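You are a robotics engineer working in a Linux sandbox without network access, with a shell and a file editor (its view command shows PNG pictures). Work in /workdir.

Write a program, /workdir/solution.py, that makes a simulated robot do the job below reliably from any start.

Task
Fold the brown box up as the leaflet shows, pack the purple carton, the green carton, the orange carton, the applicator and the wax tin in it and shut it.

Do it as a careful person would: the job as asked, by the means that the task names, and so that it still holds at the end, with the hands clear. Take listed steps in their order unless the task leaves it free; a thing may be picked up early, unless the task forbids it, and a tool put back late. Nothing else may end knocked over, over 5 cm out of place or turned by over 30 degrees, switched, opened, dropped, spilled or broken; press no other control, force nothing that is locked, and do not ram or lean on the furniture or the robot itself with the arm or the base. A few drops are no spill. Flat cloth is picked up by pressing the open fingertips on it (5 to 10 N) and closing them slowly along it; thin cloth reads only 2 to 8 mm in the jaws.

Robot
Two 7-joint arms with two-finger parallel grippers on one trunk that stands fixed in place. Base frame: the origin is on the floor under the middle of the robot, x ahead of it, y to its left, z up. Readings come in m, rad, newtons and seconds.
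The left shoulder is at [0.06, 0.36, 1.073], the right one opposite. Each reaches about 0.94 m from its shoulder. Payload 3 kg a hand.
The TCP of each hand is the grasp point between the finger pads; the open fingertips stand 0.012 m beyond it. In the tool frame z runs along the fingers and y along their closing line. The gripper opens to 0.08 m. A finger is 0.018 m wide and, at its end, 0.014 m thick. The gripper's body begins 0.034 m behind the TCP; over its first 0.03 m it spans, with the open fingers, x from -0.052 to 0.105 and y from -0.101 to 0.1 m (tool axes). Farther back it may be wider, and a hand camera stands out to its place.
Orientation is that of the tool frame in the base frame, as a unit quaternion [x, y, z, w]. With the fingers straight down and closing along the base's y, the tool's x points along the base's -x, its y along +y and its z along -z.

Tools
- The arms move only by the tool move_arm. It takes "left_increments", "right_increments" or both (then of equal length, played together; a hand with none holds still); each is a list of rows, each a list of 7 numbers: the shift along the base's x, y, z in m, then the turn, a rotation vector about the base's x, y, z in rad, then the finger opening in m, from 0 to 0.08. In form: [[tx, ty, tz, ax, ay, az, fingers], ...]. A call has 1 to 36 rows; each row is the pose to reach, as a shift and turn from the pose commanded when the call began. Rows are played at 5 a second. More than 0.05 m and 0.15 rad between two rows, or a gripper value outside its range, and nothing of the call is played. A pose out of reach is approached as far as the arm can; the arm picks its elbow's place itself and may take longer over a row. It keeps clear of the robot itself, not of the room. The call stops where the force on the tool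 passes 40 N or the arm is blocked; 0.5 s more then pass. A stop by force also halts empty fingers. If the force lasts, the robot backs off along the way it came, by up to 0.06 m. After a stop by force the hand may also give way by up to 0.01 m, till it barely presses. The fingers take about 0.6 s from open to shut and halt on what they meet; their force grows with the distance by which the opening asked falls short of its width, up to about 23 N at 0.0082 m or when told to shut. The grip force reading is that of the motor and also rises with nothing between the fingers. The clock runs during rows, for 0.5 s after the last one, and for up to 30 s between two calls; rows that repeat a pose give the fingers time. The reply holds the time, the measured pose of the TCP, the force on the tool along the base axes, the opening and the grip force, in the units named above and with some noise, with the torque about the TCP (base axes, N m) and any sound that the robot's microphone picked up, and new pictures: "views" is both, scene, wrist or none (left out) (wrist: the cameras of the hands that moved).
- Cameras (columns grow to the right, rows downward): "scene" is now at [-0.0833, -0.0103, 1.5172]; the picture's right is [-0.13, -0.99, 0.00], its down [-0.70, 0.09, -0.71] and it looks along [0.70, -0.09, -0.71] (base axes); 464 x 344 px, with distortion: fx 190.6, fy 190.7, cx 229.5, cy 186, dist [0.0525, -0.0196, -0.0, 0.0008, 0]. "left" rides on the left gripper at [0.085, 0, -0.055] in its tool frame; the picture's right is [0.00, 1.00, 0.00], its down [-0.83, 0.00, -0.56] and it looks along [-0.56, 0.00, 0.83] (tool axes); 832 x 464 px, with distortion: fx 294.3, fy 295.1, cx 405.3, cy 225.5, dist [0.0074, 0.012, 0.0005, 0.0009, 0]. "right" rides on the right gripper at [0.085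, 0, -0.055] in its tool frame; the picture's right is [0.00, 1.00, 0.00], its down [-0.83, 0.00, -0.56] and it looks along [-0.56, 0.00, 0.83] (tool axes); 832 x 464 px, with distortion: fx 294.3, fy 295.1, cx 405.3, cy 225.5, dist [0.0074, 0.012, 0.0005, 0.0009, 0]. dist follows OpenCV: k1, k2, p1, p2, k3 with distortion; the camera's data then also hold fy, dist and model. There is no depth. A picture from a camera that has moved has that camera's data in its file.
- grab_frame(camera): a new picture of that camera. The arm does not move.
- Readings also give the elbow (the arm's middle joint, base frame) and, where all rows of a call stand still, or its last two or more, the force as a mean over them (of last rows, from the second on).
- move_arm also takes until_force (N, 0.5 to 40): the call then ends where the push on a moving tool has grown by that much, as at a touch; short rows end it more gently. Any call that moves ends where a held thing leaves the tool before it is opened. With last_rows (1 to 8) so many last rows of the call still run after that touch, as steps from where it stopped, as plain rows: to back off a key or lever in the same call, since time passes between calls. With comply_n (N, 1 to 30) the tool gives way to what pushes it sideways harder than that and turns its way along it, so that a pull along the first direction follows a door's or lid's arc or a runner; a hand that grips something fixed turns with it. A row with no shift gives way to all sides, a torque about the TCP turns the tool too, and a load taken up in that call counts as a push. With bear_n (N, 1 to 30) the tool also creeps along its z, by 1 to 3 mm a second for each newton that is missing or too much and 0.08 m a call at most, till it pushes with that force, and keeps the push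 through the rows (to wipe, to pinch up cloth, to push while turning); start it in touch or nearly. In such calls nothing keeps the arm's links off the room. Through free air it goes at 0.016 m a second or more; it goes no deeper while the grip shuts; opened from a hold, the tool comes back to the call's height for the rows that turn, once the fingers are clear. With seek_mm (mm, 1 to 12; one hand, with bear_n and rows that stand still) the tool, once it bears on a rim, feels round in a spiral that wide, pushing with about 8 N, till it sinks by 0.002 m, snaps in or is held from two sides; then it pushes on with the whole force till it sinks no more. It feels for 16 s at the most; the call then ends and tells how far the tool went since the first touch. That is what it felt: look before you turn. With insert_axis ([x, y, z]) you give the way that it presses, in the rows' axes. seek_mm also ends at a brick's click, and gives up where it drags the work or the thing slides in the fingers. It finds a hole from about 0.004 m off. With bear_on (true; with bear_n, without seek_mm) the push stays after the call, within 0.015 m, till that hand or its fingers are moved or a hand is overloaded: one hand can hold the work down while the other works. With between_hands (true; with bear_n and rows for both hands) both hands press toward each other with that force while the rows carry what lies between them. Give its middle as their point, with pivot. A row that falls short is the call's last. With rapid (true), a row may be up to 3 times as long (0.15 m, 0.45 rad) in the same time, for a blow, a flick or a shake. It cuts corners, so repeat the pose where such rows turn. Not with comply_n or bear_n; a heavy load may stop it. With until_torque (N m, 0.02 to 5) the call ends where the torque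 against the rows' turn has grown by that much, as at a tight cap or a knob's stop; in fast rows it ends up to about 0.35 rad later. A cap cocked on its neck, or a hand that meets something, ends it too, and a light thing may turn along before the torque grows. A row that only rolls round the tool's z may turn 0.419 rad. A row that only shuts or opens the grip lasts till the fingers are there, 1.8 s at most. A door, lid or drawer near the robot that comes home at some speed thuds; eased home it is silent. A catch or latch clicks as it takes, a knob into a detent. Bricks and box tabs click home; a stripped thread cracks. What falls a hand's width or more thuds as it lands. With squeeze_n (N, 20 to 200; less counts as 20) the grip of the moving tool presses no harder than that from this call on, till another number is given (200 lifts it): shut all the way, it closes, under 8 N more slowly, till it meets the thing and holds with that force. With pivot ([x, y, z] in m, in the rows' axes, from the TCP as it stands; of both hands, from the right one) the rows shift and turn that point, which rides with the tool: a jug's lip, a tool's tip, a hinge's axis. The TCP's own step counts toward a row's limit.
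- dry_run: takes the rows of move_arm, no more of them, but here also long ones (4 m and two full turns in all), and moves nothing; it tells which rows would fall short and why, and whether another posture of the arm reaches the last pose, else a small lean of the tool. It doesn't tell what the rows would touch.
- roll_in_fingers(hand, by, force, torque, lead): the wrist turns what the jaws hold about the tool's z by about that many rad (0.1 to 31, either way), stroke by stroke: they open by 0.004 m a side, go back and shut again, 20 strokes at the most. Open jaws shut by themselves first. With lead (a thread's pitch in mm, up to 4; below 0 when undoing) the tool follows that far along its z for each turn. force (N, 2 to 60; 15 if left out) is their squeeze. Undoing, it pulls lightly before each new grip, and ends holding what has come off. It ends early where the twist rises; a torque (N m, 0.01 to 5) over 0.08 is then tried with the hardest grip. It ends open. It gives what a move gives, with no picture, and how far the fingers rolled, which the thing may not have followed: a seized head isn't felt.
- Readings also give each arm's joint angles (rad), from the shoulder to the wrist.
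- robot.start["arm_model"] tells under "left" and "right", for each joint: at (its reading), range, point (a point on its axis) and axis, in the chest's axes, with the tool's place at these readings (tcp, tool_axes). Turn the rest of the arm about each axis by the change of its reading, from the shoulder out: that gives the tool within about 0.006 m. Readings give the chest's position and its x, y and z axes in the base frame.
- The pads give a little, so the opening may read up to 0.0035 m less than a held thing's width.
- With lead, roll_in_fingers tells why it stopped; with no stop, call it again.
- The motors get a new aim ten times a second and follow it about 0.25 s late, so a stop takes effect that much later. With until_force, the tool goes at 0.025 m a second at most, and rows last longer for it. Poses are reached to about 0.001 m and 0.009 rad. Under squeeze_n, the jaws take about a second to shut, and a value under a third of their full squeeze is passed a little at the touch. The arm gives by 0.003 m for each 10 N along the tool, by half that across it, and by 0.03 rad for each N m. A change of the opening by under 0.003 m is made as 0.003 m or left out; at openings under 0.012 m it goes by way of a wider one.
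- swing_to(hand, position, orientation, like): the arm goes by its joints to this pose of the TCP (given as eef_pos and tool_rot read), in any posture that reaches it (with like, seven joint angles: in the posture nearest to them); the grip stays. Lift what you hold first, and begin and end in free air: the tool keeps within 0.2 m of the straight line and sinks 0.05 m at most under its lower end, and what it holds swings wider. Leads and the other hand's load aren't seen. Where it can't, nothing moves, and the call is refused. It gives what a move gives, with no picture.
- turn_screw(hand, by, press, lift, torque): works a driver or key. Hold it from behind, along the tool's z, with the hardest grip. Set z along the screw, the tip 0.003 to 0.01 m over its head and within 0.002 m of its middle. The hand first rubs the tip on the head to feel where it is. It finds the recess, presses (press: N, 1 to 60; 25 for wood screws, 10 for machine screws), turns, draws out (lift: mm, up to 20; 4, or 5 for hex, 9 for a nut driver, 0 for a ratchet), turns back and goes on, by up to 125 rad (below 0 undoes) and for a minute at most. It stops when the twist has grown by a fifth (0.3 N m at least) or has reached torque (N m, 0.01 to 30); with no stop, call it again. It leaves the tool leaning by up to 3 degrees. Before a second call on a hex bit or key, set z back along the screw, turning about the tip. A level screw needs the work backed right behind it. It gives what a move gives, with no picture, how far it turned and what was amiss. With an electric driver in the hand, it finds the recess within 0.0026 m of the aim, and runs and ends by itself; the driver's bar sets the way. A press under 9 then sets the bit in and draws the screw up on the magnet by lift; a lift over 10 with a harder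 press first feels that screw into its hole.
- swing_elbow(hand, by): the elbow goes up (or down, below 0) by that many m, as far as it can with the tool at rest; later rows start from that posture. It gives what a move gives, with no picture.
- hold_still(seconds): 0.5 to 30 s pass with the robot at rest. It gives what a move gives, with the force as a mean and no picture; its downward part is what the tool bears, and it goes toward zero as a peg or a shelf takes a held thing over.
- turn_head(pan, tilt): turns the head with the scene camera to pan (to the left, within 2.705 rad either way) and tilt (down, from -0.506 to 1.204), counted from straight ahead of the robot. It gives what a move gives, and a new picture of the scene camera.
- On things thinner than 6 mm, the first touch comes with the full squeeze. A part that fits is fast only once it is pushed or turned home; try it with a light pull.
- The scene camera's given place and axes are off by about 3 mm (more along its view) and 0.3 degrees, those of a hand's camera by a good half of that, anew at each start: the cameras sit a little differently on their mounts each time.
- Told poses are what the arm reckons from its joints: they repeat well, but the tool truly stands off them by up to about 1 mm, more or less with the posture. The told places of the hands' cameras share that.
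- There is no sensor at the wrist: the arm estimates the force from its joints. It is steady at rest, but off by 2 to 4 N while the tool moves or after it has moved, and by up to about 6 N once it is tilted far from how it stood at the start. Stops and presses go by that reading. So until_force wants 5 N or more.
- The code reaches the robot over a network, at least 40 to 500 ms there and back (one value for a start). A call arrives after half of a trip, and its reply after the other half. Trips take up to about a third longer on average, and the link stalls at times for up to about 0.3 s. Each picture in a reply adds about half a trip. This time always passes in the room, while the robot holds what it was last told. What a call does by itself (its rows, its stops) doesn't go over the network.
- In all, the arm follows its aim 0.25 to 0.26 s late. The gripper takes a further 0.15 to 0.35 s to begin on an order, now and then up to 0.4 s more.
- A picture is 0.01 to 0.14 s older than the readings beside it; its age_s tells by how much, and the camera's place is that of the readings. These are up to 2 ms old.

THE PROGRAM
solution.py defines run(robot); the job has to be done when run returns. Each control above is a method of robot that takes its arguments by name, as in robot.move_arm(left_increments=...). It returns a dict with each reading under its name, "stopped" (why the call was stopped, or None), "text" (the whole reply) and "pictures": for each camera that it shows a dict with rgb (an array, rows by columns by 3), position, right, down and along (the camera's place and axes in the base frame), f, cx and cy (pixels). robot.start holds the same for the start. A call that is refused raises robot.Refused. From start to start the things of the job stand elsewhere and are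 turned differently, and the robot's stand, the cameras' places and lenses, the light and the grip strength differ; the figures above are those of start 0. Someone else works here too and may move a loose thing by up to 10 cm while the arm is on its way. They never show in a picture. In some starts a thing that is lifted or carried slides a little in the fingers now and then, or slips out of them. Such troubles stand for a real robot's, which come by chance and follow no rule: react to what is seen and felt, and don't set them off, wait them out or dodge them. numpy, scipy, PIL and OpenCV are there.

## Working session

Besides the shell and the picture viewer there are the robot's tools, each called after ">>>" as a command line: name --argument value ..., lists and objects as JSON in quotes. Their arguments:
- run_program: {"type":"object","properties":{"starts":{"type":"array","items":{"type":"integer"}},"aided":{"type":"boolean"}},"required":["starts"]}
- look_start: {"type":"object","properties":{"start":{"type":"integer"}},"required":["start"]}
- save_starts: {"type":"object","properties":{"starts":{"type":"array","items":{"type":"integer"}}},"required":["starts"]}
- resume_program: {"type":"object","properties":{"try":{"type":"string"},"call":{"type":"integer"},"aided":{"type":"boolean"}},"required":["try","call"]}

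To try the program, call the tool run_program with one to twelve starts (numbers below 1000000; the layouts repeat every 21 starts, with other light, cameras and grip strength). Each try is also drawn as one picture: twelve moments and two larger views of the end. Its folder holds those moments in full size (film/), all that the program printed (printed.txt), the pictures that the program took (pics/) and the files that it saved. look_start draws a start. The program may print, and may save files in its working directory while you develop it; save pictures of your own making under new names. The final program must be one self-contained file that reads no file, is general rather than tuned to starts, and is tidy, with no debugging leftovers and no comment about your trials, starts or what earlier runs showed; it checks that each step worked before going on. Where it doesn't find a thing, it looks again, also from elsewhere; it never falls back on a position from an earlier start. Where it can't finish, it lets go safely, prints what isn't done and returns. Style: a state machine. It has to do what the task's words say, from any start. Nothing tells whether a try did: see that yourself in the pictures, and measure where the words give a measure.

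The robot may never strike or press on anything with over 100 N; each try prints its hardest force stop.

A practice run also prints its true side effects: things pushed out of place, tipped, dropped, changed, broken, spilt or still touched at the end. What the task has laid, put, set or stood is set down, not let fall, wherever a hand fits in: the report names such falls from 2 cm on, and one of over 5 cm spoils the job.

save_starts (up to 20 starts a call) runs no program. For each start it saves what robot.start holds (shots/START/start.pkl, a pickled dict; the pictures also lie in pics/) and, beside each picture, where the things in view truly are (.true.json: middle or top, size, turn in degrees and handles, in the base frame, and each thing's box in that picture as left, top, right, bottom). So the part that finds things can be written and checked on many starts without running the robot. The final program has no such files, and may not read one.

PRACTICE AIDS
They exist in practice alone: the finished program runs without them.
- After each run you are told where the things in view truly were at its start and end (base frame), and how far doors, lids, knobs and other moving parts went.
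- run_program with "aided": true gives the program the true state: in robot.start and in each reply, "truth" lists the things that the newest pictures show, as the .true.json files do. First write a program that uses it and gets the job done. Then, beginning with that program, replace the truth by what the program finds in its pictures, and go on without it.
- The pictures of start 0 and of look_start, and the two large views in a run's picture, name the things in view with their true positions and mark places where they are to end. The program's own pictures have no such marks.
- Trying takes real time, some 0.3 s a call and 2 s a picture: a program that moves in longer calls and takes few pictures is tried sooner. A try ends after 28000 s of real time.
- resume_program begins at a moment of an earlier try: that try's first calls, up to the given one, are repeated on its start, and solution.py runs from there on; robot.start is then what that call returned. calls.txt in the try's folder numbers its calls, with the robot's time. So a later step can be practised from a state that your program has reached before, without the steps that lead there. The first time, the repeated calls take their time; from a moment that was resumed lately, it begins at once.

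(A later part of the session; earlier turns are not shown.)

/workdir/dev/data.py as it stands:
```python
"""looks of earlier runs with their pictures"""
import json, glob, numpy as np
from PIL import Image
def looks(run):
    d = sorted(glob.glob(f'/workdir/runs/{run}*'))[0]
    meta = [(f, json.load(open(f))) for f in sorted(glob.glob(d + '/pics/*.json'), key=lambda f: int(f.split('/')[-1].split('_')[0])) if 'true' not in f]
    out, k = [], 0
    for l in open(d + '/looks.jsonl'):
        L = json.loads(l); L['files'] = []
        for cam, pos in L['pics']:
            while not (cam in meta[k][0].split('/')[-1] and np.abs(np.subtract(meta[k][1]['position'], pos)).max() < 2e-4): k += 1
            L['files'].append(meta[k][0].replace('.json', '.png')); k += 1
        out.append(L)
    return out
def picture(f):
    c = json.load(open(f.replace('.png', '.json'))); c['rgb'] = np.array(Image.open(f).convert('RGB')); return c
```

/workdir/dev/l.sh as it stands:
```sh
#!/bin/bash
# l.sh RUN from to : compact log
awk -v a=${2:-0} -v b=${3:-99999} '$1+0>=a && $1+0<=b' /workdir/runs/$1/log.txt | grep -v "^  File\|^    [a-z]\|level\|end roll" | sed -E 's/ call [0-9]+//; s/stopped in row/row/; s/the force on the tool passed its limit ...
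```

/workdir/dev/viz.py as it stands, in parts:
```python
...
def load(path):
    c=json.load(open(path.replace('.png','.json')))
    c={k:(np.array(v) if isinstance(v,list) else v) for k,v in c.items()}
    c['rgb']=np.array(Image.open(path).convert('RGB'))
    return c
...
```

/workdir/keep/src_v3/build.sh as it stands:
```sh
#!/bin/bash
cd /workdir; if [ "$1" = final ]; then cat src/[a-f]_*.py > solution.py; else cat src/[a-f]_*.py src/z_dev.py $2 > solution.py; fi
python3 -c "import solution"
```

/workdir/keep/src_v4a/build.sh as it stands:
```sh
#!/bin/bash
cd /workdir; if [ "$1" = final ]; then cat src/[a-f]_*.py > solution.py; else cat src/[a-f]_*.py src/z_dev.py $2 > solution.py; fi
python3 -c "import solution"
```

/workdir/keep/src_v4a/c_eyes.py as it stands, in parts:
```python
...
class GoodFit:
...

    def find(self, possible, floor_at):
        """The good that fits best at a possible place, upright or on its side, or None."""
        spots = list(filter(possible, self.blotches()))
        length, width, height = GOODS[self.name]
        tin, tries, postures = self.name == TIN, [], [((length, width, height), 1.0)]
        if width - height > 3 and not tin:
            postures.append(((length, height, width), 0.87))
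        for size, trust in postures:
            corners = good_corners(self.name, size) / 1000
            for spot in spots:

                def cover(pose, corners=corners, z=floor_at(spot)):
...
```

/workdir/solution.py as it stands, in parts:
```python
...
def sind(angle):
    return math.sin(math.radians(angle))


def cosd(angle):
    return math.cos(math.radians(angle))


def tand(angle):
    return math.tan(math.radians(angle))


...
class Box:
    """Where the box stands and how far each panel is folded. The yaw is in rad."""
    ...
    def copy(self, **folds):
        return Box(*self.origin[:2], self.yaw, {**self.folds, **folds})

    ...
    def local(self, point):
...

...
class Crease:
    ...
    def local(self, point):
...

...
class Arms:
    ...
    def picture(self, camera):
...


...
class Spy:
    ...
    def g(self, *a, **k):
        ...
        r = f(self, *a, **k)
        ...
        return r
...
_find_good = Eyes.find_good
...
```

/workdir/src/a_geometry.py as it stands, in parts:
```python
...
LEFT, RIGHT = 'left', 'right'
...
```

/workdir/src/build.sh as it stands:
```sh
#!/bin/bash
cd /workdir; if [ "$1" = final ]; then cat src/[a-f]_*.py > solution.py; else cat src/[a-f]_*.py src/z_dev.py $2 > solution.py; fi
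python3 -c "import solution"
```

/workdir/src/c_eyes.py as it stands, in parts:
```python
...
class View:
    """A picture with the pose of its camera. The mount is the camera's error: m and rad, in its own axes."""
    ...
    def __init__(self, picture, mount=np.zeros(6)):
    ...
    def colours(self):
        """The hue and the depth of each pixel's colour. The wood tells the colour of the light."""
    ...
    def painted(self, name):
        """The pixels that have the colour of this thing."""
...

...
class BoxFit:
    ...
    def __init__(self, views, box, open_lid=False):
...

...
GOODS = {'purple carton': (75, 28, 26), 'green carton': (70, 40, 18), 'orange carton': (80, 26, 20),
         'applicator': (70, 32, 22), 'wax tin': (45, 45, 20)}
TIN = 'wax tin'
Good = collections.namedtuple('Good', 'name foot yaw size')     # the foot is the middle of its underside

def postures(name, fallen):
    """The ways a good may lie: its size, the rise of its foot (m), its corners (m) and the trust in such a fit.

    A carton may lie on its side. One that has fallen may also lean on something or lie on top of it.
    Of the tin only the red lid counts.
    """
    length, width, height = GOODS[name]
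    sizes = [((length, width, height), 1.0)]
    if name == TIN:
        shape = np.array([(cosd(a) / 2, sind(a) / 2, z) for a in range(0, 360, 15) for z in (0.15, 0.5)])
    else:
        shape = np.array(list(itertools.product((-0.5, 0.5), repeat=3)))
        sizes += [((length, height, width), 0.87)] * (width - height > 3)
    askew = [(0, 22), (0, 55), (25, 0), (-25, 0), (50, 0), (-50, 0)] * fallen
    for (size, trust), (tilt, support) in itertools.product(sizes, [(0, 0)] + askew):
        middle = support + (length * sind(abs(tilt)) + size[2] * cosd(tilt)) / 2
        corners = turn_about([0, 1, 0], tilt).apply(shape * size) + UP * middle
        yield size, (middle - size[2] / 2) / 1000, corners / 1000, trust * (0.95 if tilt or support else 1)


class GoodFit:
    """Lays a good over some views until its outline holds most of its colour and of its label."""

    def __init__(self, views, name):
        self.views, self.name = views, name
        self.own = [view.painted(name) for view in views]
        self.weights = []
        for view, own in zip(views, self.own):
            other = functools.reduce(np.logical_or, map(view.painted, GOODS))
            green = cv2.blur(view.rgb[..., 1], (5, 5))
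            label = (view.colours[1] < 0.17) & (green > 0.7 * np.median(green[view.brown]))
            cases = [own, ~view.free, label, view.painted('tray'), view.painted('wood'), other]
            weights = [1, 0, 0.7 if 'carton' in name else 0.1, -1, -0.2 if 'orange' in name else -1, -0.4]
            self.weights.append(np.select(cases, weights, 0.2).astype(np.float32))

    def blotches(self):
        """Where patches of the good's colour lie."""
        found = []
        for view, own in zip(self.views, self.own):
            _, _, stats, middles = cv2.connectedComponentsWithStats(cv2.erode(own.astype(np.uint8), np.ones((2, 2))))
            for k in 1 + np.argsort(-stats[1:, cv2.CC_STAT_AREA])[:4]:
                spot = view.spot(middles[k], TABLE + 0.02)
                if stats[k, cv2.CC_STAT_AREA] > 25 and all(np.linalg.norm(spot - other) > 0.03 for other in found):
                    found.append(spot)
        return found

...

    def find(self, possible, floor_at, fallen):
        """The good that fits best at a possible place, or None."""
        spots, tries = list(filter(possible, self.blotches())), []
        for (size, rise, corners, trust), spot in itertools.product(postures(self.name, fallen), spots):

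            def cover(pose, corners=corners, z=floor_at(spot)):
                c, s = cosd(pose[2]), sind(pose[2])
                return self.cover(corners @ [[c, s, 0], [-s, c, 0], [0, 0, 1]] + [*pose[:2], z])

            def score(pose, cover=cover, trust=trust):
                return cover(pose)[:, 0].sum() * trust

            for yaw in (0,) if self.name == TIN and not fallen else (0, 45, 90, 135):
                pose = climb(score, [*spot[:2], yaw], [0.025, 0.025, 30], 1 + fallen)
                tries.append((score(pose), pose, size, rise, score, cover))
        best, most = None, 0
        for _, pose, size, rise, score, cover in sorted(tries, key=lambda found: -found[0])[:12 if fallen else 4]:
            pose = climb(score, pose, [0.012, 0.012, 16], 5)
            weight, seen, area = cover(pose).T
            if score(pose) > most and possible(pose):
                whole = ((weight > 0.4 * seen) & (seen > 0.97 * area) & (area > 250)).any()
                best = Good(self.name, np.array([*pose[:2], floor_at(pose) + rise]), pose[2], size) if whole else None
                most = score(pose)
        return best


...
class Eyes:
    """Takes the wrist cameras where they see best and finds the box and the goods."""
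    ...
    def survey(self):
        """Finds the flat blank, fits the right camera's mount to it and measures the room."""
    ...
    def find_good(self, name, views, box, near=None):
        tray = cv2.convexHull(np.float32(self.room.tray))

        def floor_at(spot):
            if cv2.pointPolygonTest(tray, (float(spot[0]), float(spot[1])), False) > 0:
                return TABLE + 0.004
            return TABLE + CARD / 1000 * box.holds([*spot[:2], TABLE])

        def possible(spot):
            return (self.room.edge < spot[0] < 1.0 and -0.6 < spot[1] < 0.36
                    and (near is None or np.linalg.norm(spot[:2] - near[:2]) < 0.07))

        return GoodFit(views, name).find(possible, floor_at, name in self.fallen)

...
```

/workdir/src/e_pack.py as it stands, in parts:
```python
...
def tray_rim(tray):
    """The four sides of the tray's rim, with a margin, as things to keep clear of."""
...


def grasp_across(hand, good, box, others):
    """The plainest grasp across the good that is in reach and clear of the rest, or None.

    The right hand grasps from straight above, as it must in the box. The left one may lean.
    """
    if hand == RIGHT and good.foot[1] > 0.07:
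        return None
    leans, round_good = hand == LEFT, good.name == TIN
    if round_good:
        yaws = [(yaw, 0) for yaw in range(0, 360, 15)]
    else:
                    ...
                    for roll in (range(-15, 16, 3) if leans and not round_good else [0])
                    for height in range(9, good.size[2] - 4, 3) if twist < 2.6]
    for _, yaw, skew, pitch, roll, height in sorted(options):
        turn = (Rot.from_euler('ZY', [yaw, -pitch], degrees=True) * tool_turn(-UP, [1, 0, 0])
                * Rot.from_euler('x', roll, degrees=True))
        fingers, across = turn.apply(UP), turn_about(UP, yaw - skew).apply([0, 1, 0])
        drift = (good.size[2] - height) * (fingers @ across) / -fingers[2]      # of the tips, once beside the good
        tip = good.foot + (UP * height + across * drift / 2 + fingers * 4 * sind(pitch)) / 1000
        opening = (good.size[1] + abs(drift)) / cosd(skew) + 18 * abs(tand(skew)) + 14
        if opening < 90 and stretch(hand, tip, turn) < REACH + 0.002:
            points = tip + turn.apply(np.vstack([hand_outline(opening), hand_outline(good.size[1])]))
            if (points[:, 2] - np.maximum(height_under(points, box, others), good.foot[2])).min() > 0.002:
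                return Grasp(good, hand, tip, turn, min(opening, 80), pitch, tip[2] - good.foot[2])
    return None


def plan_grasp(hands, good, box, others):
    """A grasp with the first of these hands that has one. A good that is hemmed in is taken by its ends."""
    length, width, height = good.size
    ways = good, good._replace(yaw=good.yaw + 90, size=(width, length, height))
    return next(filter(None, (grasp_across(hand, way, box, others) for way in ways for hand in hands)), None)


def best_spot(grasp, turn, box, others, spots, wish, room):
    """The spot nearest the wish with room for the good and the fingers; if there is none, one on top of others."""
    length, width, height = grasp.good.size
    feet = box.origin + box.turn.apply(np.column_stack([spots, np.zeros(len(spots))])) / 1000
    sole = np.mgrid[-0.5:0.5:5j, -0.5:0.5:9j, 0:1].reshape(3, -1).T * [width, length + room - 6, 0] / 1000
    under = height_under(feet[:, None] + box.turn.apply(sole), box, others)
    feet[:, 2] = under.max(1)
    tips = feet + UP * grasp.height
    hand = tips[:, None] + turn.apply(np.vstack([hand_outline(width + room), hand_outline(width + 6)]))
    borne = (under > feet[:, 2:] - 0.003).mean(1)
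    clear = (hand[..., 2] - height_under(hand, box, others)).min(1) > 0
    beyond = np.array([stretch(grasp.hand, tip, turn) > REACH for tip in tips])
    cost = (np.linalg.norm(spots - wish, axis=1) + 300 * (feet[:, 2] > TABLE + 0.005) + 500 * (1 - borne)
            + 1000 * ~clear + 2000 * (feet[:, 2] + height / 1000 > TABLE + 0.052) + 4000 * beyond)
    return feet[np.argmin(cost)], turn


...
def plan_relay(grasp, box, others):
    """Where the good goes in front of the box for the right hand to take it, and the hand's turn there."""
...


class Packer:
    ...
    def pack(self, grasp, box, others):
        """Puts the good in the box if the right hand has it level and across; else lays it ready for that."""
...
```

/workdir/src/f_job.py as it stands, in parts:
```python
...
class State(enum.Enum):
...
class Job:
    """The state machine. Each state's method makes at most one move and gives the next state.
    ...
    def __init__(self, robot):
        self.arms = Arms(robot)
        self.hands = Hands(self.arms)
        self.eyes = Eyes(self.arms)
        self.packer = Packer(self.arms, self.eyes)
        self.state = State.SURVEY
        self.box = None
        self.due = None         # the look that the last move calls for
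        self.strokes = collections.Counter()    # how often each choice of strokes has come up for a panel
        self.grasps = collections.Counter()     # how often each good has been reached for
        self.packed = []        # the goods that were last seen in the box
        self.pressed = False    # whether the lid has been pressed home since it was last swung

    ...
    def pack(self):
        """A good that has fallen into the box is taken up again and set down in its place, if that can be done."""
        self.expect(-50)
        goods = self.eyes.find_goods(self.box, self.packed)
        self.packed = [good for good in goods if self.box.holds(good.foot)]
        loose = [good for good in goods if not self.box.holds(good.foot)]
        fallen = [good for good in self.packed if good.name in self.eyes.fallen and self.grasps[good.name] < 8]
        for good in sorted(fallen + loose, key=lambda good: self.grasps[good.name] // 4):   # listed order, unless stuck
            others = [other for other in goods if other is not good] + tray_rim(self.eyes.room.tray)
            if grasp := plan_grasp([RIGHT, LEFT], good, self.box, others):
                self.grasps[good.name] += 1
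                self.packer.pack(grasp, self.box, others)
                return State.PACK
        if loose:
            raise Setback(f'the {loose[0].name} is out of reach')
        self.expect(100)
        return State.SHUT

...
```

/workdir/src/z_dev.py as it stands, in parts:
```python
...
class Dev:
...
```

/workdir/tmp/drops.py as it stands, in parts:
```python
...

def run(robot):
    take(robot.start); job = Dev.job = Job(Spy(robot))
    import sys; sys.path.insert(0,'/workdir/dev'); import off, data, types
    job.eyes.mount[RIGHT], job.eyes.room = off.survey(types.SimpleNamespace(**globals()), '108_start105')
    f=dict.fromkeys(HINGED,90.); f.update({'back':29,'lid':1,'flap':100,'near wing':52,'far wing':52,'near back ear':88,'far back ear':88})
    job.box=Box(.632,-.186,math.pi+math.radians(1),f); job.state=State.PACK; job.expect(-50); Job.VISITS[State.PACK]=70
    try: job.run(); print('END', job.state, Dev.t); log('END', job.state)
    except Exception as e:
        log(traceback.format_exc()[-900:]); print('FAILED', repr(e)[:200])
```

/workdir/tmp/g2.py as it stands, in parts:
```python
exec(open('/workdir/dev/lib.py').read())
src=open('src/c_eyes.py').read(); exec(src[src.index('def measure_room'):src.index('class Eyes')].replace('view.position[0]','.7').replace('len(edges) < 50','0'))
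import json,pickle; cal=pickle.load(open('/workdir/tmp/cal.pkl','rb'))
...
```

View /workdir/tmp/a.png

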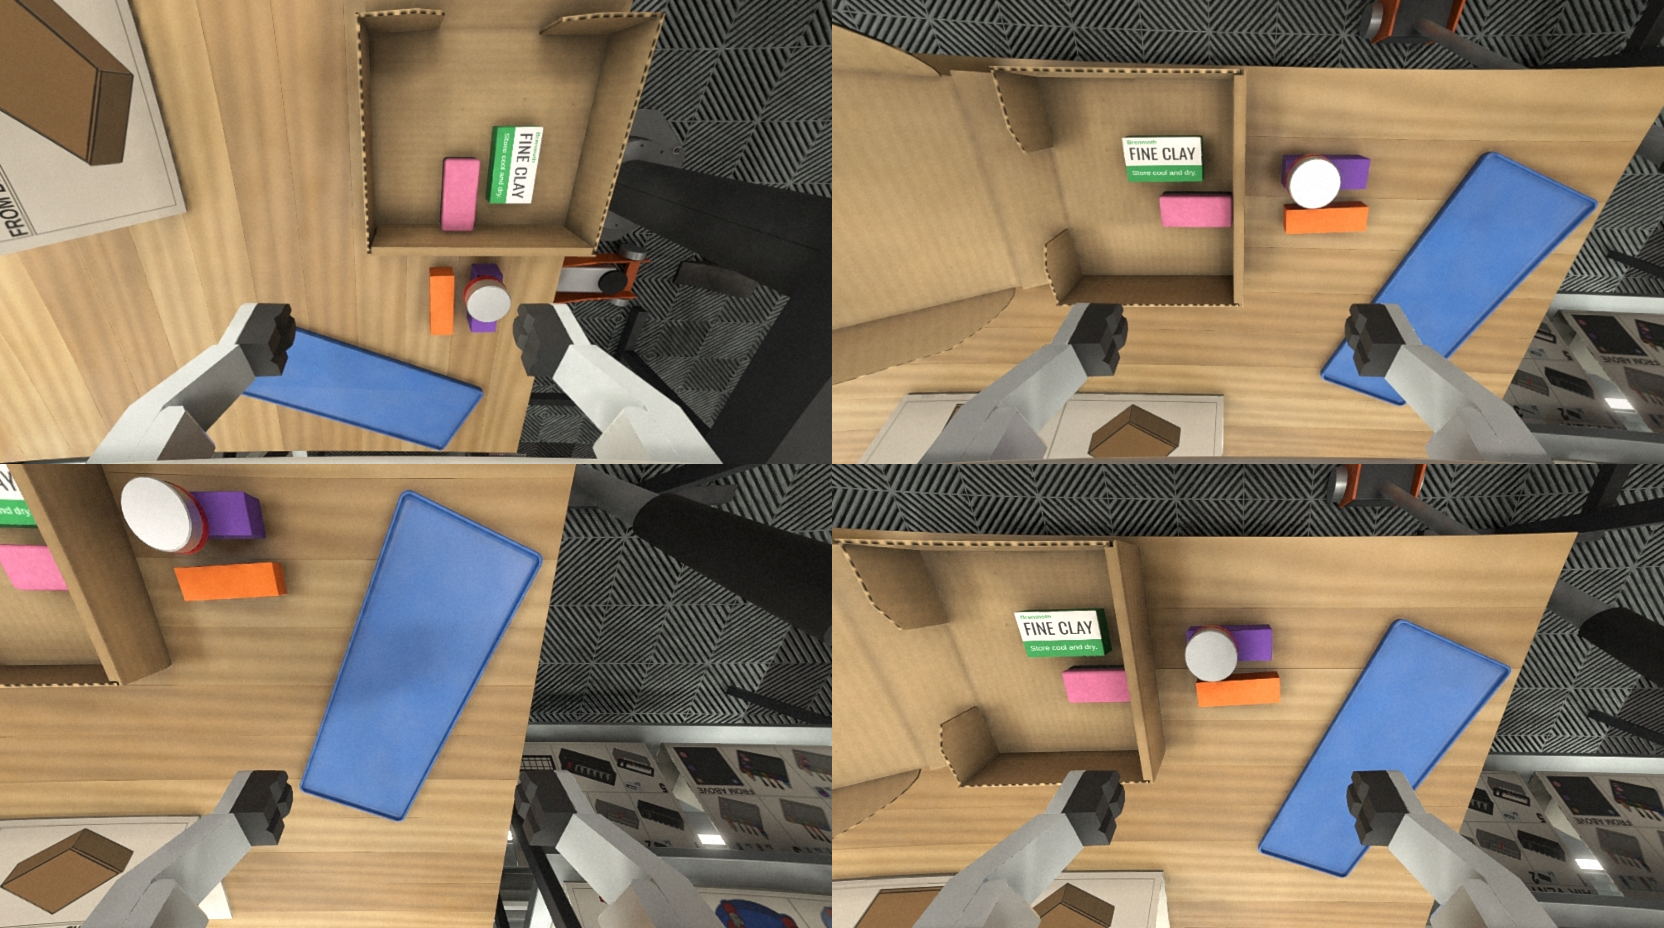

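```bash
cd /workdir && python3 - <<'E'
p='src/c_eyes.py'; s=open(p).read()
s=s.replace('''    A carton may lie on its side. One that has fallen may also lean on something or lie on top of it.
    Of the tin only the red lid counts.
''','''    A carton may lie on its side. A good that has fallen may also lean on something or lie on top of it.
    Of the tin only the red lid counts, unless it may have landed with its white base up.
''')
s=s.replace('''        shape = np.array([(cosd(a) / 2, sind(a) / 2, z) for a in range(0, 360, 15) for z in (0.15, 0.5)])
''','''        levels = (-0.5 if fallen else 0.15, 0.5)
        shape = np.array([(cosd(a) / 2, sind(a) / 2, z) for a in range(0, 360, 15) for z in levels])
''')
s=s.replace('''    def __init__(self, views, name):
        self.views, self.name = views, name
''','''    def __init__(self, views, name, fallen):
        self.views, self.name, self.fallen = views, name, fallen
        white = 0.7 if 'carton' in name or (fallen and name == TIN) else 0.1
''')
s=s.replace("weights = [1, 0, 0.7 if 'carton' in name else 0.1, -1,","weights = [1, 0, white, -1,")
s=s.replace('''    def find(self, possible, floor_at, fallen):
        """The good that fits best at a possible place, or None."""
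        spots, tries = list(filter(possible, self.blotches())), []
''','''    def find(self, possible, floor_at):
        """The good that fits best at a possible place, or None."""
        spots, fallen, tries = list(filter(possible, self.blotches())), self.fallen, []
''')
s=s.replace("GoodFit(views, name).find(possible, floor_at, name in self.fallen)","GoodFit(views, name, name in self.fallen).find(possible, floor_at)")
open(p,'w').write(s)

p='src/e_pack.py'; s=open(p).read()
s=s.replace('''def grasp_across(hand, good, box, others):
    """The plainest grasp across the good that is in reach and clear of the rest, or None.
''','''def grasp_across(hand, good, room, box, others):
    """The plainest grasp across the good, with that much room in the jaws, that is in reach and clear, or None.
''')
s=s.replace("18 * abs(tand(skew)) + 14\n","18 * abs(tand(skew)) + room\n")
s=s.replace("if opening < 90 and stretch","if opening < 76 + room and stretch")
s=s.replace('''    """A grasp with the first of these hands that has one. A good that is hemmed in is taken by its ends."""
    length, width, height = good.size
    ways = good, good._replace(yaw=good.yaw + 90, size=(width, length, height))
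    return next(filter(None, (grasp_across(hand, way, box, others) for way in ways for hand in hands)), None)
''','''    """A grasp with one of these hands, or None. A good that is hemmed in is taken narrowly or by its ends."""
    length, width, height = good.size
    ways = (good, 14), (good, 7), (good._replace(yaw=good.yaw + 90, size=(width, length, height)), 10)
    return next(filter(None, (grasp_across(hand, *way, box, others) for way in ways for hand in hands)), None)
''')
open(p,'w').write(s)

p='src/f_job.py'; s=open(p).read()
s=s.replace("self.grasps = collections.Counter()     # how often each good has been reached for","self.misses = collections.Counter()     # how often each good has been reached for since it was last set down")
s=s.replace("self.grasps[good.name] < 8]","self.misses[good.name] < 4]")
s=s.replace("self.grasps[good.name] // 4):   # listed order, unless stuck","self.misses[good.name] // 4):   # listed order, unless stuck")
s=s.replace('''                self.grasps[good.name] += 1
                self.packer.pack(grasp, self.box, others)
''','''                self.misses[good.name] += 1
                self.packer.pack(grasp, self.box, others)
                self.misses[good.name] = 0
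''')
open(p,'w').write(s)
E
src/build.sh dev && cat > tmp/f111.py <<'E'
import sys,time; sys.path[:0]=['/workdir','/workdir/dev']
import solution as S, data, off, numpy as np, math
eyes=S.Eyes(None); m,eyes.room=off.survey(S,'108_start105')
L=data.looks('111_start105'); n='wax tin'
for l in L:
    if l['kind']=='box': last=l
    if l['kind'] in('goods','good') and 2300<l['t']<2420:
        box=S.Box(*last['est']); sets=[[S.View(data.picture(f),m) for f in last['files']]]*(l['kind']=='goods')+[[S.View(data.picture(f),m*('right' in f))] for f in l['files']]
        t=l['things'].get(n)
        for views in sets:
            eyes.fallen={n}; t0=time.time(); g=S._find_good(eyes,n,views,box)
            print(l['t'],len(views),t and t['tilt'],g and t and f'{((g.foot+S.UP*g.size[2]/2000-t["centre"])*1000).round()} {time.time()-t0:.1f}s')
E
python3 tmp/f111.py
cat > tmp/nom.py <<'E'
# nominal plans: v3 vs current
import pickle,sys,collections,time; sys.path[:0]=['/workdir','/workdir/keep']; import numpy as np, solution as S, final_v3 as O
L=pickle.load(open('/workdir/tmp/lay.pkl','rb'))
for k in sorted(L):
    tray=np.array(L[k][1]); rim=S.tray_rim(tray); out=[]
    for bx in (.625,.665):
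        pts=np.argwhere(S.cv2.fillConvexPoly(np.zeros((1200,1200),np.uint8),S.cv2.convexHull(np.int32((tray+[0,.6])*1000)[:,::-1].copy()),1))/1000-[0,.6]
        y=min(-.19,pts[np.abs(pts[:,0]-bx)<.11,1].min(initial=1)-.215); box=S.Box(bx,y,np.pi); goods=[S.Good(*g) for g in L[k][0]]; row=[]
        for i,good in enumerate(goods):
            o=goods[i+1:]+rim; t=time.time(); g=S.plan_grasp([S.RIGHT,S.LEFT],good,box,o)
            if not g: row.append('NONE'); continue
            r=box.local(S.plan_relay(g,box,o)[0]).round() if g.hand==S.LEFT else None
            row.append(f'{g.hand[0]}{g.pitch}'+('' if r is None or tuple(r[:2])==S.RELAY else f'@{r[0]:.0f},{r[1]:.0f}')+('E' if g.good.size!=good.size else ''))
        out.append(f'y{y:.2f} '+' '.join(row))
    print(k,' | '.join(out))
E
python3 tmp/nom.py
```

```text
2319.9 2 0 [3. 1. 0.] 0.4s
2333.7 1 0 None
2352.5 2 0 [3. 1. 0.] 0.4s
2363.9 1 0 [3. 2. 0.] 0.3s
2416.4 2 180 [ 3. -1. -4.] 0.4s
2416.4 1 180 [-1. -3. -4.] 0.2s
2416.4 1 180 None
2416.4 1 180 None
0 y-0.19 l30 l0 l0 l0 l0 | y-0.19 l30 l0 l0 l0 l0
1 y-0.19 l0@20,-155 l0@20,-160 l0@20,-155 l0@20,-160 l10 | y-0.19 l0@20,-160 l0@20,-160 l0@20,-155 l0@20,-160 l10
2 y-0.19 l0 l0 l0 l0 l15 | y-0.19 l0 l0 l0 l0 l15
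3 y-0.28 l10 l0 l0 r0 r0 | y-0.28 l10@20,-165 l0@25,-165 l0@25,-165 r0 r0
4 y-0.24 r0 r0 l0@20,-155 l0@20,-160 l40 | y-0.24 r0 r0 l0@20,-155 l0@20,-160 l40
5 y-0.30 r0 r0 r0 l0@20,-155 l30 | y-0.30 r0 r0 r0 l0@20,-160 l30
6 y-0.19 l0 l0 l0 l0 l0 | y-0.19 l0 l0 l0 l0 l0
7 y-0.19 l0 l0 l0 l0 l0 | y-0.19 l0 l0 l0 l0 l0
8 y-0.19 l0 l0 l0 l0 l40 | y-0.19 l0 l0 l0 l0 l40
9 y-0.21 r0 l0@20,-160 l0@20,-155 l0@20,-160 l10 | y-0.21 r0 l0@20,-160 l0@20,-160 l0@15,-165 l10
10 y-0.19 l0 l0 l0 l0 l40 | y-0.19 l0 l0 l0 l0 l40
11 y-0.19 l0 l0 l0 l0 l5 | y-0.19 l0 l0 l0 l0 l5
12 y-0.19 l0 l0 l0 l0 l0 | y-0.19 l0 l0 l0 l0 l0
13 y-0.19 l0 l0 l0 l0 l0 | y-0.19 l0 l0 l0 l0 l0
14 y-0.19 l0 l0 l0 l0 l20 | y-0.19 l0 l0 l0 l0 l20
15 y-0.22 r0 r0 l0@20,-155 l0@20,-160 l10 | y-0.22 r0 r0 l0@20,-160 l0@20,-165 l10
16 y-0.19 l0@20,-160 l0@20,-160 l0@20,-155 l0@20,-160 l10 | y-0.19 l0@20,-165 l0@20,-165 l0@20,-160 l0@20,-165 l10
17 y-0.19 l0 l0 l0 l0 l10 | y-0.19 l0 l0 l0 l0 l10
18 y-0.19 l0 l0 l0 l0 l5 | y-0.19 l0 l0 l0 l0 l5
19 y-0.19 l0@20,-155 l0@20,-155 l0@20,-150 l0@20,-155 l0 | y-0.19 l0 l0 l0 l0 l0
20 y-0.20 l0 l0 l0 l0 l20 | y-0.21 l0 l0 l0 l0 l20
```

```bash
cd /workdir && sed -i 's/\* \[width, length + room - 6, 0\] \/ 1000/* [width, length, 0] \/ 1000/' src/e_pack.py && src/build.sh dev && python3 tmp/nom.py | grep "@\|NONE\|E"; python3 - <<'E'
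s=open('/workdir/tmp/drops.py').read()
s=s.replace("Job.VISITS[State.PACK]=70","Job.VISITS[State.PACK]=50")
s=s.replace("def run(robot):",'''_jp = Job.pack
def jpack(self):
    Dev.bad = getattr(Dev, 'bad', 0) + 1
    if Dev.bad > 6: raise RuntimeError('stuck')
    r = _jp(self); Dev.bad = 0
    if r is State.SHUT and not globals().get('SHUT'): return State.DONE
    return r
Job.pack = jpack
def run(robot):''')
open('/workdir/tmp/drops.py','w').write(s)
open('/workdir/tmp/d2.py','w').write('''
DROPS = {'purple carton': [(RIGHT, -123)], 'green carton': [(RIGHT, -125), (RIGHT, -5)], 'orange carton': [(RIGHT, -50)],
         'applicator': [(RIGHT, -75), (RIGHT, -40)], 'wax tin': [(RIGHT, -105), (RIGHT, -20)]}
''')
E
cat tmp/d2.py tmp/drops.py > tmp/x.py; src/build.sh dev tmp/x.py
```

```text
1 y-0.19 l0@20,-165 l0 l0@20,-165 l0 l10 | y-0.19 l0 l0 l0@20,-165 l0 l10
3 y-0.28 l10 l0 l0 r0 r0 | y-0.28 l10 l0@20,-165 l0 r0 r0
4 y-0.24 r0 r0 l0@20,-165 l0 l40 | y-0.24 r0 r0 l0@20,-165 l0 l40
5 y-0.30 r0 r0 r0 l0@20,-165 l30 | y-0.30 r0 r0 r0 l0 l30
9 y-0.21 r0 l0@15,-170 l0@20,-165 l0@15,-170 l10 | y-0.21 r0 l0 l0@20,-165 l0 l10
15 y-0.22 r0 r0 l0@20,-165 l0 l10 | y-0.22 r0 r0 l0@15,-170 l0 l10
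16 y-0.19 l0@20,-165 l0 l0@20,-165 l0 l10 | y-0.19 l0 l0 l0 l0 l10
19 y-0.19 l0@20,-165 l0@20,-165 l0@20,-160 l0@20,-165 l0 | y-0.19 l0 l0 l0 l0 l0
```

>>> resume_program --try "108_start105" --call 558 --aided true

```text
start 105: the program ran to its end; ended at 2403 s after 316 calls; force stops 0; side effects: care block was dropped, not set down; applicator was let fall 6 cm into its place; picture: runs/112_start105/film.png
truly, at the start (base frame, m): brown box middle [0.702, -0.223, 0.741], turned 176.0 degrees; purple carton middle [0.873, 0.088, 0.757], turned 68.0 degrees; brown box inside top [0.702, -0.224, 0.743], turned 176.0 degrees; green carton middle [0.813, 0.113, 0.753], turned 68.0 degrees; orange carton middle [0.753, 0.137, 0.754], turned 68.0 degrees; applicator middle [0.699, 0.16, 0.755], turned 68.0 degrees; wax tin middle [0.639, 0.184, 0.754], turned 68.0 degrees; brown box right side middle [0.574, -0.214, 0.741], turned to 0.0 degrees (shut 90.0, open 0.0); brown box right back ear middle [0.566, -0.331, 0.741], turned to 0.0 degrees (shut 90.0, open 0.0); brown box right front ear middle [0.583, -0.096, 0.741], turned to -0.0 degrees (shut 90.0, open 0.0); brown box back wall middle [0.694, -0.341, 0.741], turned to -0.0 degrees (shut 90.0, open 0.0); brown box right lid wing middle [0.568, -0.448, 0.741], turned to 0.0 degrees (shut 90.0, open 0.0); blue goods tray middle [0.757, 0.136, 0.744], turned 68.0 degrees; brown box front wall middle [0.711, -0.105, 0.741], turned to -0.0 degrees (shut 90.0, open 0.0); brown box wall top middle [0.713, -0.075, 0.741], turned to -0.0 degrees (shut 90.0, open 0.0); brown box lid middle [0.686, -0.453, 0.741], turned to 0.0 degrees (shut 90.0, open 0.0)
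truly, at the end (base frame, m): brown box middle [0.632, -0.187, 0.741], turned -179.0 degrees; purple carton middle [0.683, -0.16, 0.756], turned -89.0 degrees; brown box inside top [0.632, -0.189, 0.743], turned -179.0 degrees; green carton middle [0.584, -0.233, 0.752], turned 91.0 degrees; orange carton middle [0.633, -0.166, 0.753], turned 91.0 degrees; applicator middle [0.593, -0.179, 0.766], turned -88.0 degrees; wax tin middle [0.642, 0.184, 0.754], turned 67.0 degrees; brown box wall top middle [0.63, -0.098, 0.794], turned to 90.7 degrees (shut 90.0, open 0.0); brown box inner wall middle [0.63, -0.102, 0.768], turned to 88.6 degrees (shut 90.0, open 0.0); brown box front wall middle [0.63, -0.095, 0.768], turned to 89.5 degrees (shut 90.0, open 0.0); brown box right side middle [0.531, -0.189, 0.768], turned to 90.0 degrees (shut 90.0, open 0.0); brown box left side middle [0.734, -0.185, 0.768], turned to 89.2 degrees (shut 90.0, open 0.0); brown box right back ear middle [0.562, -0.277, 0.768], turned to 89.5 degrees (shut 90.0, open 0.0); brown box left back ear middle [0.707, -0.275, 0.768], turned to 86.1 degrees (shut 90.0, open 0.0); brown box back wall middle [0.635, -0.302, 0.754], turned to 29.0 degrees (shut 90.0, open 0.0); brown box lid middle [0.637, -0.4, 0.81], turned to 0.6 degrees (shut 90.0, open 0.0)
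truly, parts that move: brown box right side turns from 90 (shut) to 0 (open) degrees: 0 at the start, 0 to 90 on the way, 90 at the end; brown box right back ear turns from 90 (shut) to 0 (open) degrees: 0 at the start, 0 to 89.6 on the way, 89.5 at the end; brown box right front ear turns from 90 (shut) to 0 (open) degrees: -0 at the start, -0 to 89.6 on the way, 89.6 at the end; brown box back wall turns from 90 (shut) to 0 (open) degrees: -0 at the start, -0 to 29.3 on the way, 29 at the end; brown box right lid wing turns from 90 (shut) to 0 (open) degrees: 0 at the start, 0 to 51.5 on the way, 51.5 at the end; brown box front wall turns from 90 (shut) to 0 (open) degrees: -0 at the start, -0 to 89.5 on the way, 89.5 at the end; brown box wall top turns from 90 (shut) to 0 (open) degrees: -0 at the start, -0 to 90.7 on the way, 90.7 at the end; brown box lid turns from 90 (shut) to 0 (open) degrees: 0 at the start, 0 to 0.8 on the way, 0.6 at the end
FAILED RuntimeError('stuck')
```

```bash
cd /workdir; cat > dev/p.sh <<'E'
#!/bin/bash
# packing log of the latest run (or $1)
cd /workdir; W=190 dev/l.sh ${1:-$(ls runs | tail -1)} ${2:-0} | grep -v "moved\|parked\|slipped out" | sed -E 's/ \| +\(0\.6[^|]*//; s/carton //; s/pitch /p/; s/open /o/' | awk '$2=="goods"{printf "\n"} {if($2!="goods")$1=""; printf "%s;", $0} END{print ""}' | sed -E 's/ +/ /g' | cut -c1-330
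E
chmod +x dev/p.sh; dev/p.sh
```

```text
;
 1639 goods in: 0; hover pur(0.873,0.090,67); pick purple left p30 o72 rise 4 h 13; to [ 20. -170. 3.];
 1702 goods in: 0; hover pur(0.613,-0.015,-89); pick purple right p0 o42 rise 0 h 9; to [-52. -25. 3.]; FORCED DROP purple [ -6. -122. 83.];
 1762 goods pur(0.636,-0.058,-90)E(1,-1,1,-1d,t47) in: 0; hover pur(0.637,-0.060,-89)E(2,-3,1,0d,t47); pick purple right p0 o42 rise 24 h 9; to [ 20. -170. 3.];
 1814 goods in: 0; hover pur(0.611,-0.038,90); pick purple right p0 o42 rise 0 h 9; to [-52. -25. 3.];
 1864 goods in: 1; hover gre(0.813,0.112,67); pick green left p0 o54 rise 4 h 9; to [ 20. -170. 3.];
 1899 goods in: 1; hover gre(0.614,-0.020,-90); pick green right p0 o54 rise 0 h 9; to [48. 44. 3.]; FORCED DROP green [ 23. -123. 83.];
 1939 goods in: 1; hover None; pick green right p0 o54 rise 0 h 9; to [48. 44. 3.]; FORCED DROP green [41. -3. 83.];
 1979 goods in: 2; hover gre(0.592,-0.186,-89); pick green right p0 o54 rise 3 h 9; to [48. 44. 3.];
 2014 goods in: 2; hover ora(0.755,0.137,67); pick orange left p0 o40 rise 4 h 9; to [ 20. -170. 3.];
 2055 goods in: 2; hover ora(0.613,-0.021,-90); pick orange right p0 o40 rise 0 h 9; to [ -2. -22. 3.]; FORCED DROP orange [ 2. -49. 83.];
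 2095 goods in: 3; hover ora(0.632,-0.147,-90); pick orange right p0 o40 rise 3 h 9; to [ -2. -22. 3.];
 2129 goods in: 3; hover app(0.700,0.158,67); pick applicator left p0 o71 rise 4 h 9; to [ 20. -170. 3.];
 2172 goods in: 3; hover app(0.613,-0.018,-89); pick applicator right p0 o46 rise 0 h 9; to [ 50. -34. 3.]; FORCED DROP applicator [ 40. -75. 83.]; SETBACK the applicator is not in sight; SETBACK the applicator is not in sight; SETBACK the applicator is not in sight; SETBACK the applicator is not in sight; SETBACK the applicator
```

```bash
cd /workdir && grep "moved app" runs/112_start105/log.txt | tail -2; cat > tmp/show.py <<'E'
import sys; sys.path[:0]=['/workdir','/workdir/dev']
import data
from PIL import Image
L=data.looks(sys.argv[1]); t=float(sys.argv[2])
b=[l for l in L if l['kind']=='box' and l['t']>t][0]
im=Image.new('RGB',(1664,464))
for i,f in enumerate(b['files'][:2]): im.paste(Image.open(f),(i*832,0))
im.save('/workdir/tmp/a.png')
E
python3 tmp/show.py 112_start105 2200
```

```text
 2191    moved applicator [0.612, -0.018, 0.825] -> [0.591, -0.115, 0.826] 92.0 0
 2192    moved applicator [0.591, -0.115, 0.826] -> [0.593, -0.179, 0.766] -88.0 159
```

View /workdir/tmp/a.png

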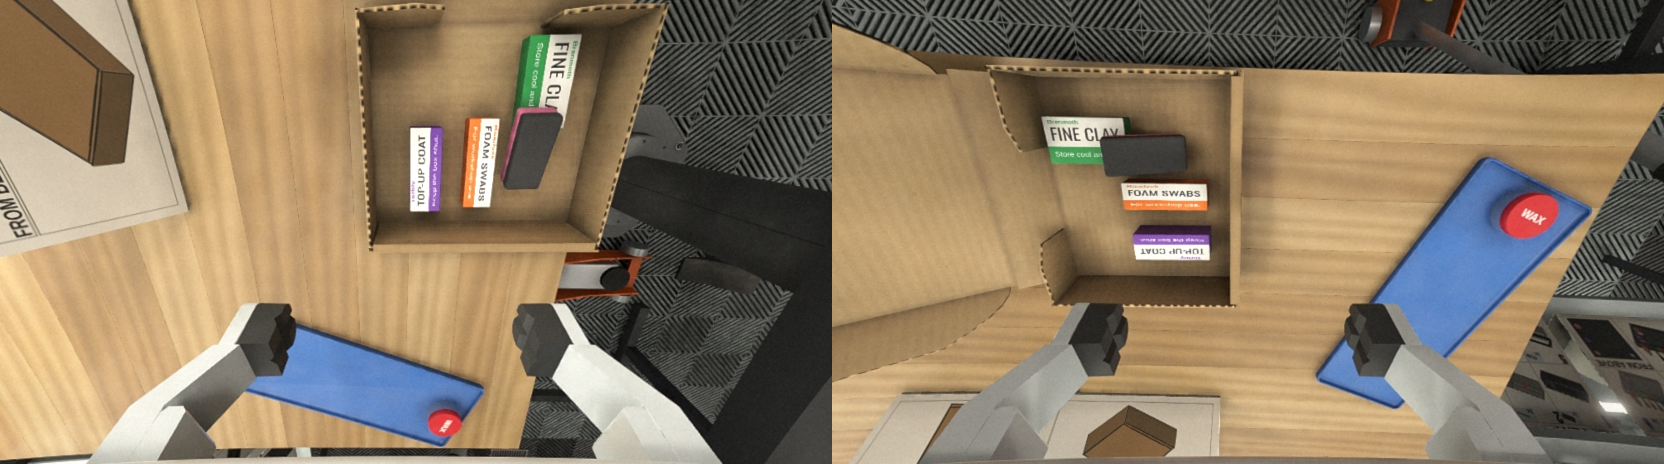

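```bash
cd /workdir && python3 - <<'E'
p='src/c_eyes.py'; s=open(p).read()
old=s[s.index("        white = 0.7 if 'carton'"):s.index("    def blotches(self):")]
new='''        self.own = [view.painted(name) for view in views]
        self.weights = []
        for view, own in zip(views, self.own):
            other = functools.reduce(np.logical_or, map(view.painted, GOODS))
            green = cv2.blur(view.rgb[..., 1], (5, 5))
            bright = green > 0.7 * np.median(green[view.brown])
            grey = (view.colours[1] < 0.17) & (~bright if name == 'applicator' else bright)
            cases = [own, ~view.free, grey, view.painted('tray'), view.painted('wood'), other]
            weights = [1, 0, 0.7 if 'carton' in name or fallen else 0.1, -1, -0.2 if 'orange' in name else -1, -0.4]
            self.weights.append(np.select(cases, weights, 0.2).astype(np.float32))

'''
s=s.replace(old,new)
s=s.replace('''    """Lays a good over some views until its outline holds most of its colour and of its label."""
''','''    """Lays a good over some views until its outline holds most of its colour and of its grey parts.

    These are a carton's label, and after a fall also the tin's bright base and the applicator's dark pad.
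    """
''')
s=s.replace("Of the tin only the red lid counts, unless it may have landed with its white base up.","Of the tin only the red lid counts, unless it may have landed upside down.")
open(p,'w').write(s)
E
src/build.sh dev; sed -e "s/111_start105/112_start105/; s/n='wax tin'/n='applicator'/; s/2300<l\['t'\]<2420/2160<l['t']<2300/" tmp/f111.py > tmp/f112.py; python3 tmp/f112.py
```

```text
2172.0 2 0 [ 3. -0.  0.] 1.0s
2179.4 1 0 [3. 0. 0.] 0.5s
2229.9 2 159 [ 1. -3.  2.] 1.0s
2229.9 1 159 None
2229.9 1 159 [  4. 406.  45.] 0.3s
2229.9 1 159 None
2264.6 2 159 [ 1. -4.  2.] 1.0s
2264.6 1 159 None
2264.6 1 159 [  6. 407.  40.] 0.3s
2264.6 1 159 None
```

```bash
cd /workdir && python3 - <<'E'
p='src/c_eyes.py'; s=open(p).read()
s=s.replace("def postures(name, fallen):","def postures(name, fallen, upturned):")
s=s.replace("Of the tin only the red lid counts, unless it may have landed upside down.","Of the upright tin only the red lid counts.")
s=s.replace("levels = (-0.5 if fallen else 0.15, 0.5)","levels = (-0.5 if upturned else 0.15, 0.5)")
s=s.replace("These are a carton's label, and after a fall also the tin's bright base and the applicator's dark pad.","These are a carton's label and, upside down, the tin's bright base and the applicator's dark pad.")
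s=s.replace('''    def __init__(self, views, name, fallen):
        self.views, self.name, self.fallen = views, name, fallen
''','''    def __init__(self, views, name, upturned=False):
        self.views, self.name, self.upturned = views, name, upturned
''')
s=s.replace("0.7 if 'carton' in name or fallen else 0.1","0.7 if 'carton' in name or upturned else 0.1")
s=s.replace('''    def find(self, possible, floor_at):
        """The good that fits best at a possible place, or None."""
        spots, fallen, tries = list(filter(possible, self.blotches())), self.fallen, []
        for (size, rise, corners, trust), spot in itertools.product(postures(self.name, fallen), spots):
''','''    def find(self, possible, floor_at, fallen):
        """The good that fits best at a possible place, or None."""
        spots, tries = list(filter(possible, self.blotches())), []
        for (size, rise, corners, trust), spot in itertools.product(postures(self.name, fallen, self.upturned), spots):
''')
s=s.replace('''        return GoodFit(views, name, name in self.fallen).find(possible, floor_at)
''','''        fallen = name in self.fallen
        good = GoodFit(views, name).find(possible, floor_at, fallen)
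        return good if good or not fallen else GoodFit(views, name, upturned=True).find(possible, floor_at, fallen)
''')
open(p,'w').write(s)
E
src/build.sh dev; python3 tmp/f112.py; python3 tmp/f111.py; cat > tmp/d3.py <<'E'

DROPS = {'purple carton': [(LEFT, 0.25), (RIGHT, -70)], 'green carton': [(LEFT, 0.3), (RIGHT, -100)], 'orange carton': [(RIGHT, -80)],
         'applicator': [(RIGHT, -75), (RIGHT, -40)], 'wax tin': [(RIGHT, -105), (RIGHT, -20)]}
E
cat tmp/d3.py tmp/drops.py > tmp/x.py; src/build.sh dev tmp/x.py
```

```text
2172.0 2 0 [ 3. -0.  0.] 1.0s
2179.4 1 0 [3. 0. 0.] 0.5s
2229.9 2 159 [ 1. -3.  2.] 2.0s
2229.9 1 159 None
2229.9 1 159 [  4. 406.  45.] 0.5s
2229.9 1 159 None
2264.6 2 159 [ 1. -4.  2.] 2.0s
2264.6 1 159 None
2264.6 1 159 [  6. 407.  40.] 0.5s
2264.6 1 159 None
2319.9 2 0 [ 3. -1.  0.] 0.4s
2333.7 1 0 None
2352.5 2 0 [ 3. -1.  0.] 0.4s
2363.9 1 0 [ 3. -1.  0.] 0.3s
2416.4 2 180 [ 3. -1. -4.] 0.7s
2416.4 1 180 [-1. -3. -4.] 0.4s
2416.4 1 180 None
2416.4 1 180 None
```

>>> resume_program --try "108_start105" --call 558 --aided true

```text
start 105: the program ran to its end; ended at 2534 s after 371 calls; force stops 0; side effects: purple carton was let fall 5 cm into its place; picture: runs/113_start105/film.png
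truly, at the start (base frame, m): brown box middle [0.702, -0.223, 0.741], turned 176.0 degrees; purple carton middle [0.873, 0.088, 0.757], turned 68.0 degrees; brown box inside top [0.702, -0.224, 0.743], turned 176.0 degrees; green carton middle [0.813, 0.113, 0.753], turned 68.0 degrees; orange carton middle [0.753, 0.137, 0.754], turned 68.0 degrees; applicator middle [0.699, 0.16, 0.755], turned 68.0 degrees; wax tin middle [0.639, 0.184, 0.754], turned 68.0 degrees; brown box right side middle [0.574, -0.214, 0.741], turned to 0.0 degrees (shut 90.0, open 0.0); brown box right back ear middle [0.566, -0.331, 0.741], turned to 0.0 degrees (shut 90.0, open 0.0); brown box right front ear middle [0.583, -0.096, 0.741], turned to -0.0 degrees (shut 90.0, open 0.0); brown box back wall middle [0.694, -0.341, 0.741], turned to -0.0 degrees (shut 90.0, open 0.0); brown box right lid wing middle [0.568, -0.448, 0.741], turned to 0.0 degrees (shut 90.0, open 0.0); blue goods tray middle [0.757, 0.136, 0.744], turned 68.0 degrees; brown box front wall middle [0.711, -0.105, 0.741], turned to -0.0 degrees (shut 90.0, open 0.0); brown box wall top middle [0.713, -0.075, 0.741], turned to -0.0 degrees (shut 90.0, open 0.0); brown box lid middle [0.686, -0.453, 0.741], turned to 0.0 degrees (shut 90.0, open 0.0)
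truly, at the end (base frame, m): brown box middle [0.628, -0.194, 0.741], turned -177.0 degrees; purple carton middle [0.678, -0.166, 0.756], turned 93.0 degrees; brown box inside top [0.629, -0.196, 0.743], turned -177.0 degrees; green carton middle [0.582, -0.241, 0.752], turned -87.0 degrees; orange carton middle [0.629, -0.173, 0.753], turned -87.0 degrees; applicator middle [0.599, -0.029, 0.751], turned -86.0 degrees; wax tin middle [0.642, 0.184, 0.754], turned 67.0 degrees; brown box wall top middle [0.623, -0.106, 0.794], turned to 90.7 degrees (shut 90.0, open 0.0); brown box inner wall middle [0.623, -0.109, 0.768], turned to 88.6 degrees (shut 90.0, open 0.0); brown box front wall middle [0.623, -0.102, 0.768], turned to 89.5 degrees (shut 90.0, open 0.0); brown box right side middle [0.527, -0.2, 0.768], turned to 90.0 degrees (shut 90.0, open 0.0); brown box left side middle [0.73, -0.188, 0.768], turned to 89.2 degrees (shut 90.0, open 0.0); brown box right back ear middle [0.562, -0.287, 0.768], turned to 89.4 degrees (shut 90.0, open 0.0); brown box left back ear middle [0.706, -0.28, 0.768], turned to 86.0 degrees (shut 90.0, open 0.0); brown box back wall middle [0.635, -0.309, 0.754], turned to 28.1 degrees (shut 90.0, open 0.0); brown box lid middle [0.641, -0.408, 0.808], turned to 0.3 degrees (shut 90.0, open 0.0)
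truly, parts that move: brown box right side turns from 90 (shut) to 0 (open) degrees: 0 at the start, 0 to 90 on the way, 90 at the end; brown box right back ear turns from 90 (shut) to 0 (open) degrees: 0 at the start, 0 to 89.6 on the way, 89.4 at the end; brown box right front ear turns from 90 (shut) to 0 (open) degrees: -0 at the start, -0 to 89.6 on the way, 89.6 at the end; brown box back wall turns from 90 (shut) to 0 (open) degrees: -0 at the start, -0 to 29.3 on the way, 28.1 at the end; brown box right lid wing turns from 90 (shut) to 0 (open) degrees: 0 at the start, 0 to 51.5 on the way, 51.5 at the end; brown box front wall turns from 90 (shut) to 0 (open) degrees: -0 at the start, -0 to 89.5 on the way, 89.5 at the end; brown box wall top turns from 90 (shut) to 0 (open) degrees: -0 at the start, -0 to 90.7 on the way, 90.7 at the end; brown box lid turns from 90 (shut) to 0 (open) degrees: 0 at the start, 0 to 0.8 on the way, 0.3 at the end
FAILED RuntimeError('stuck')
```

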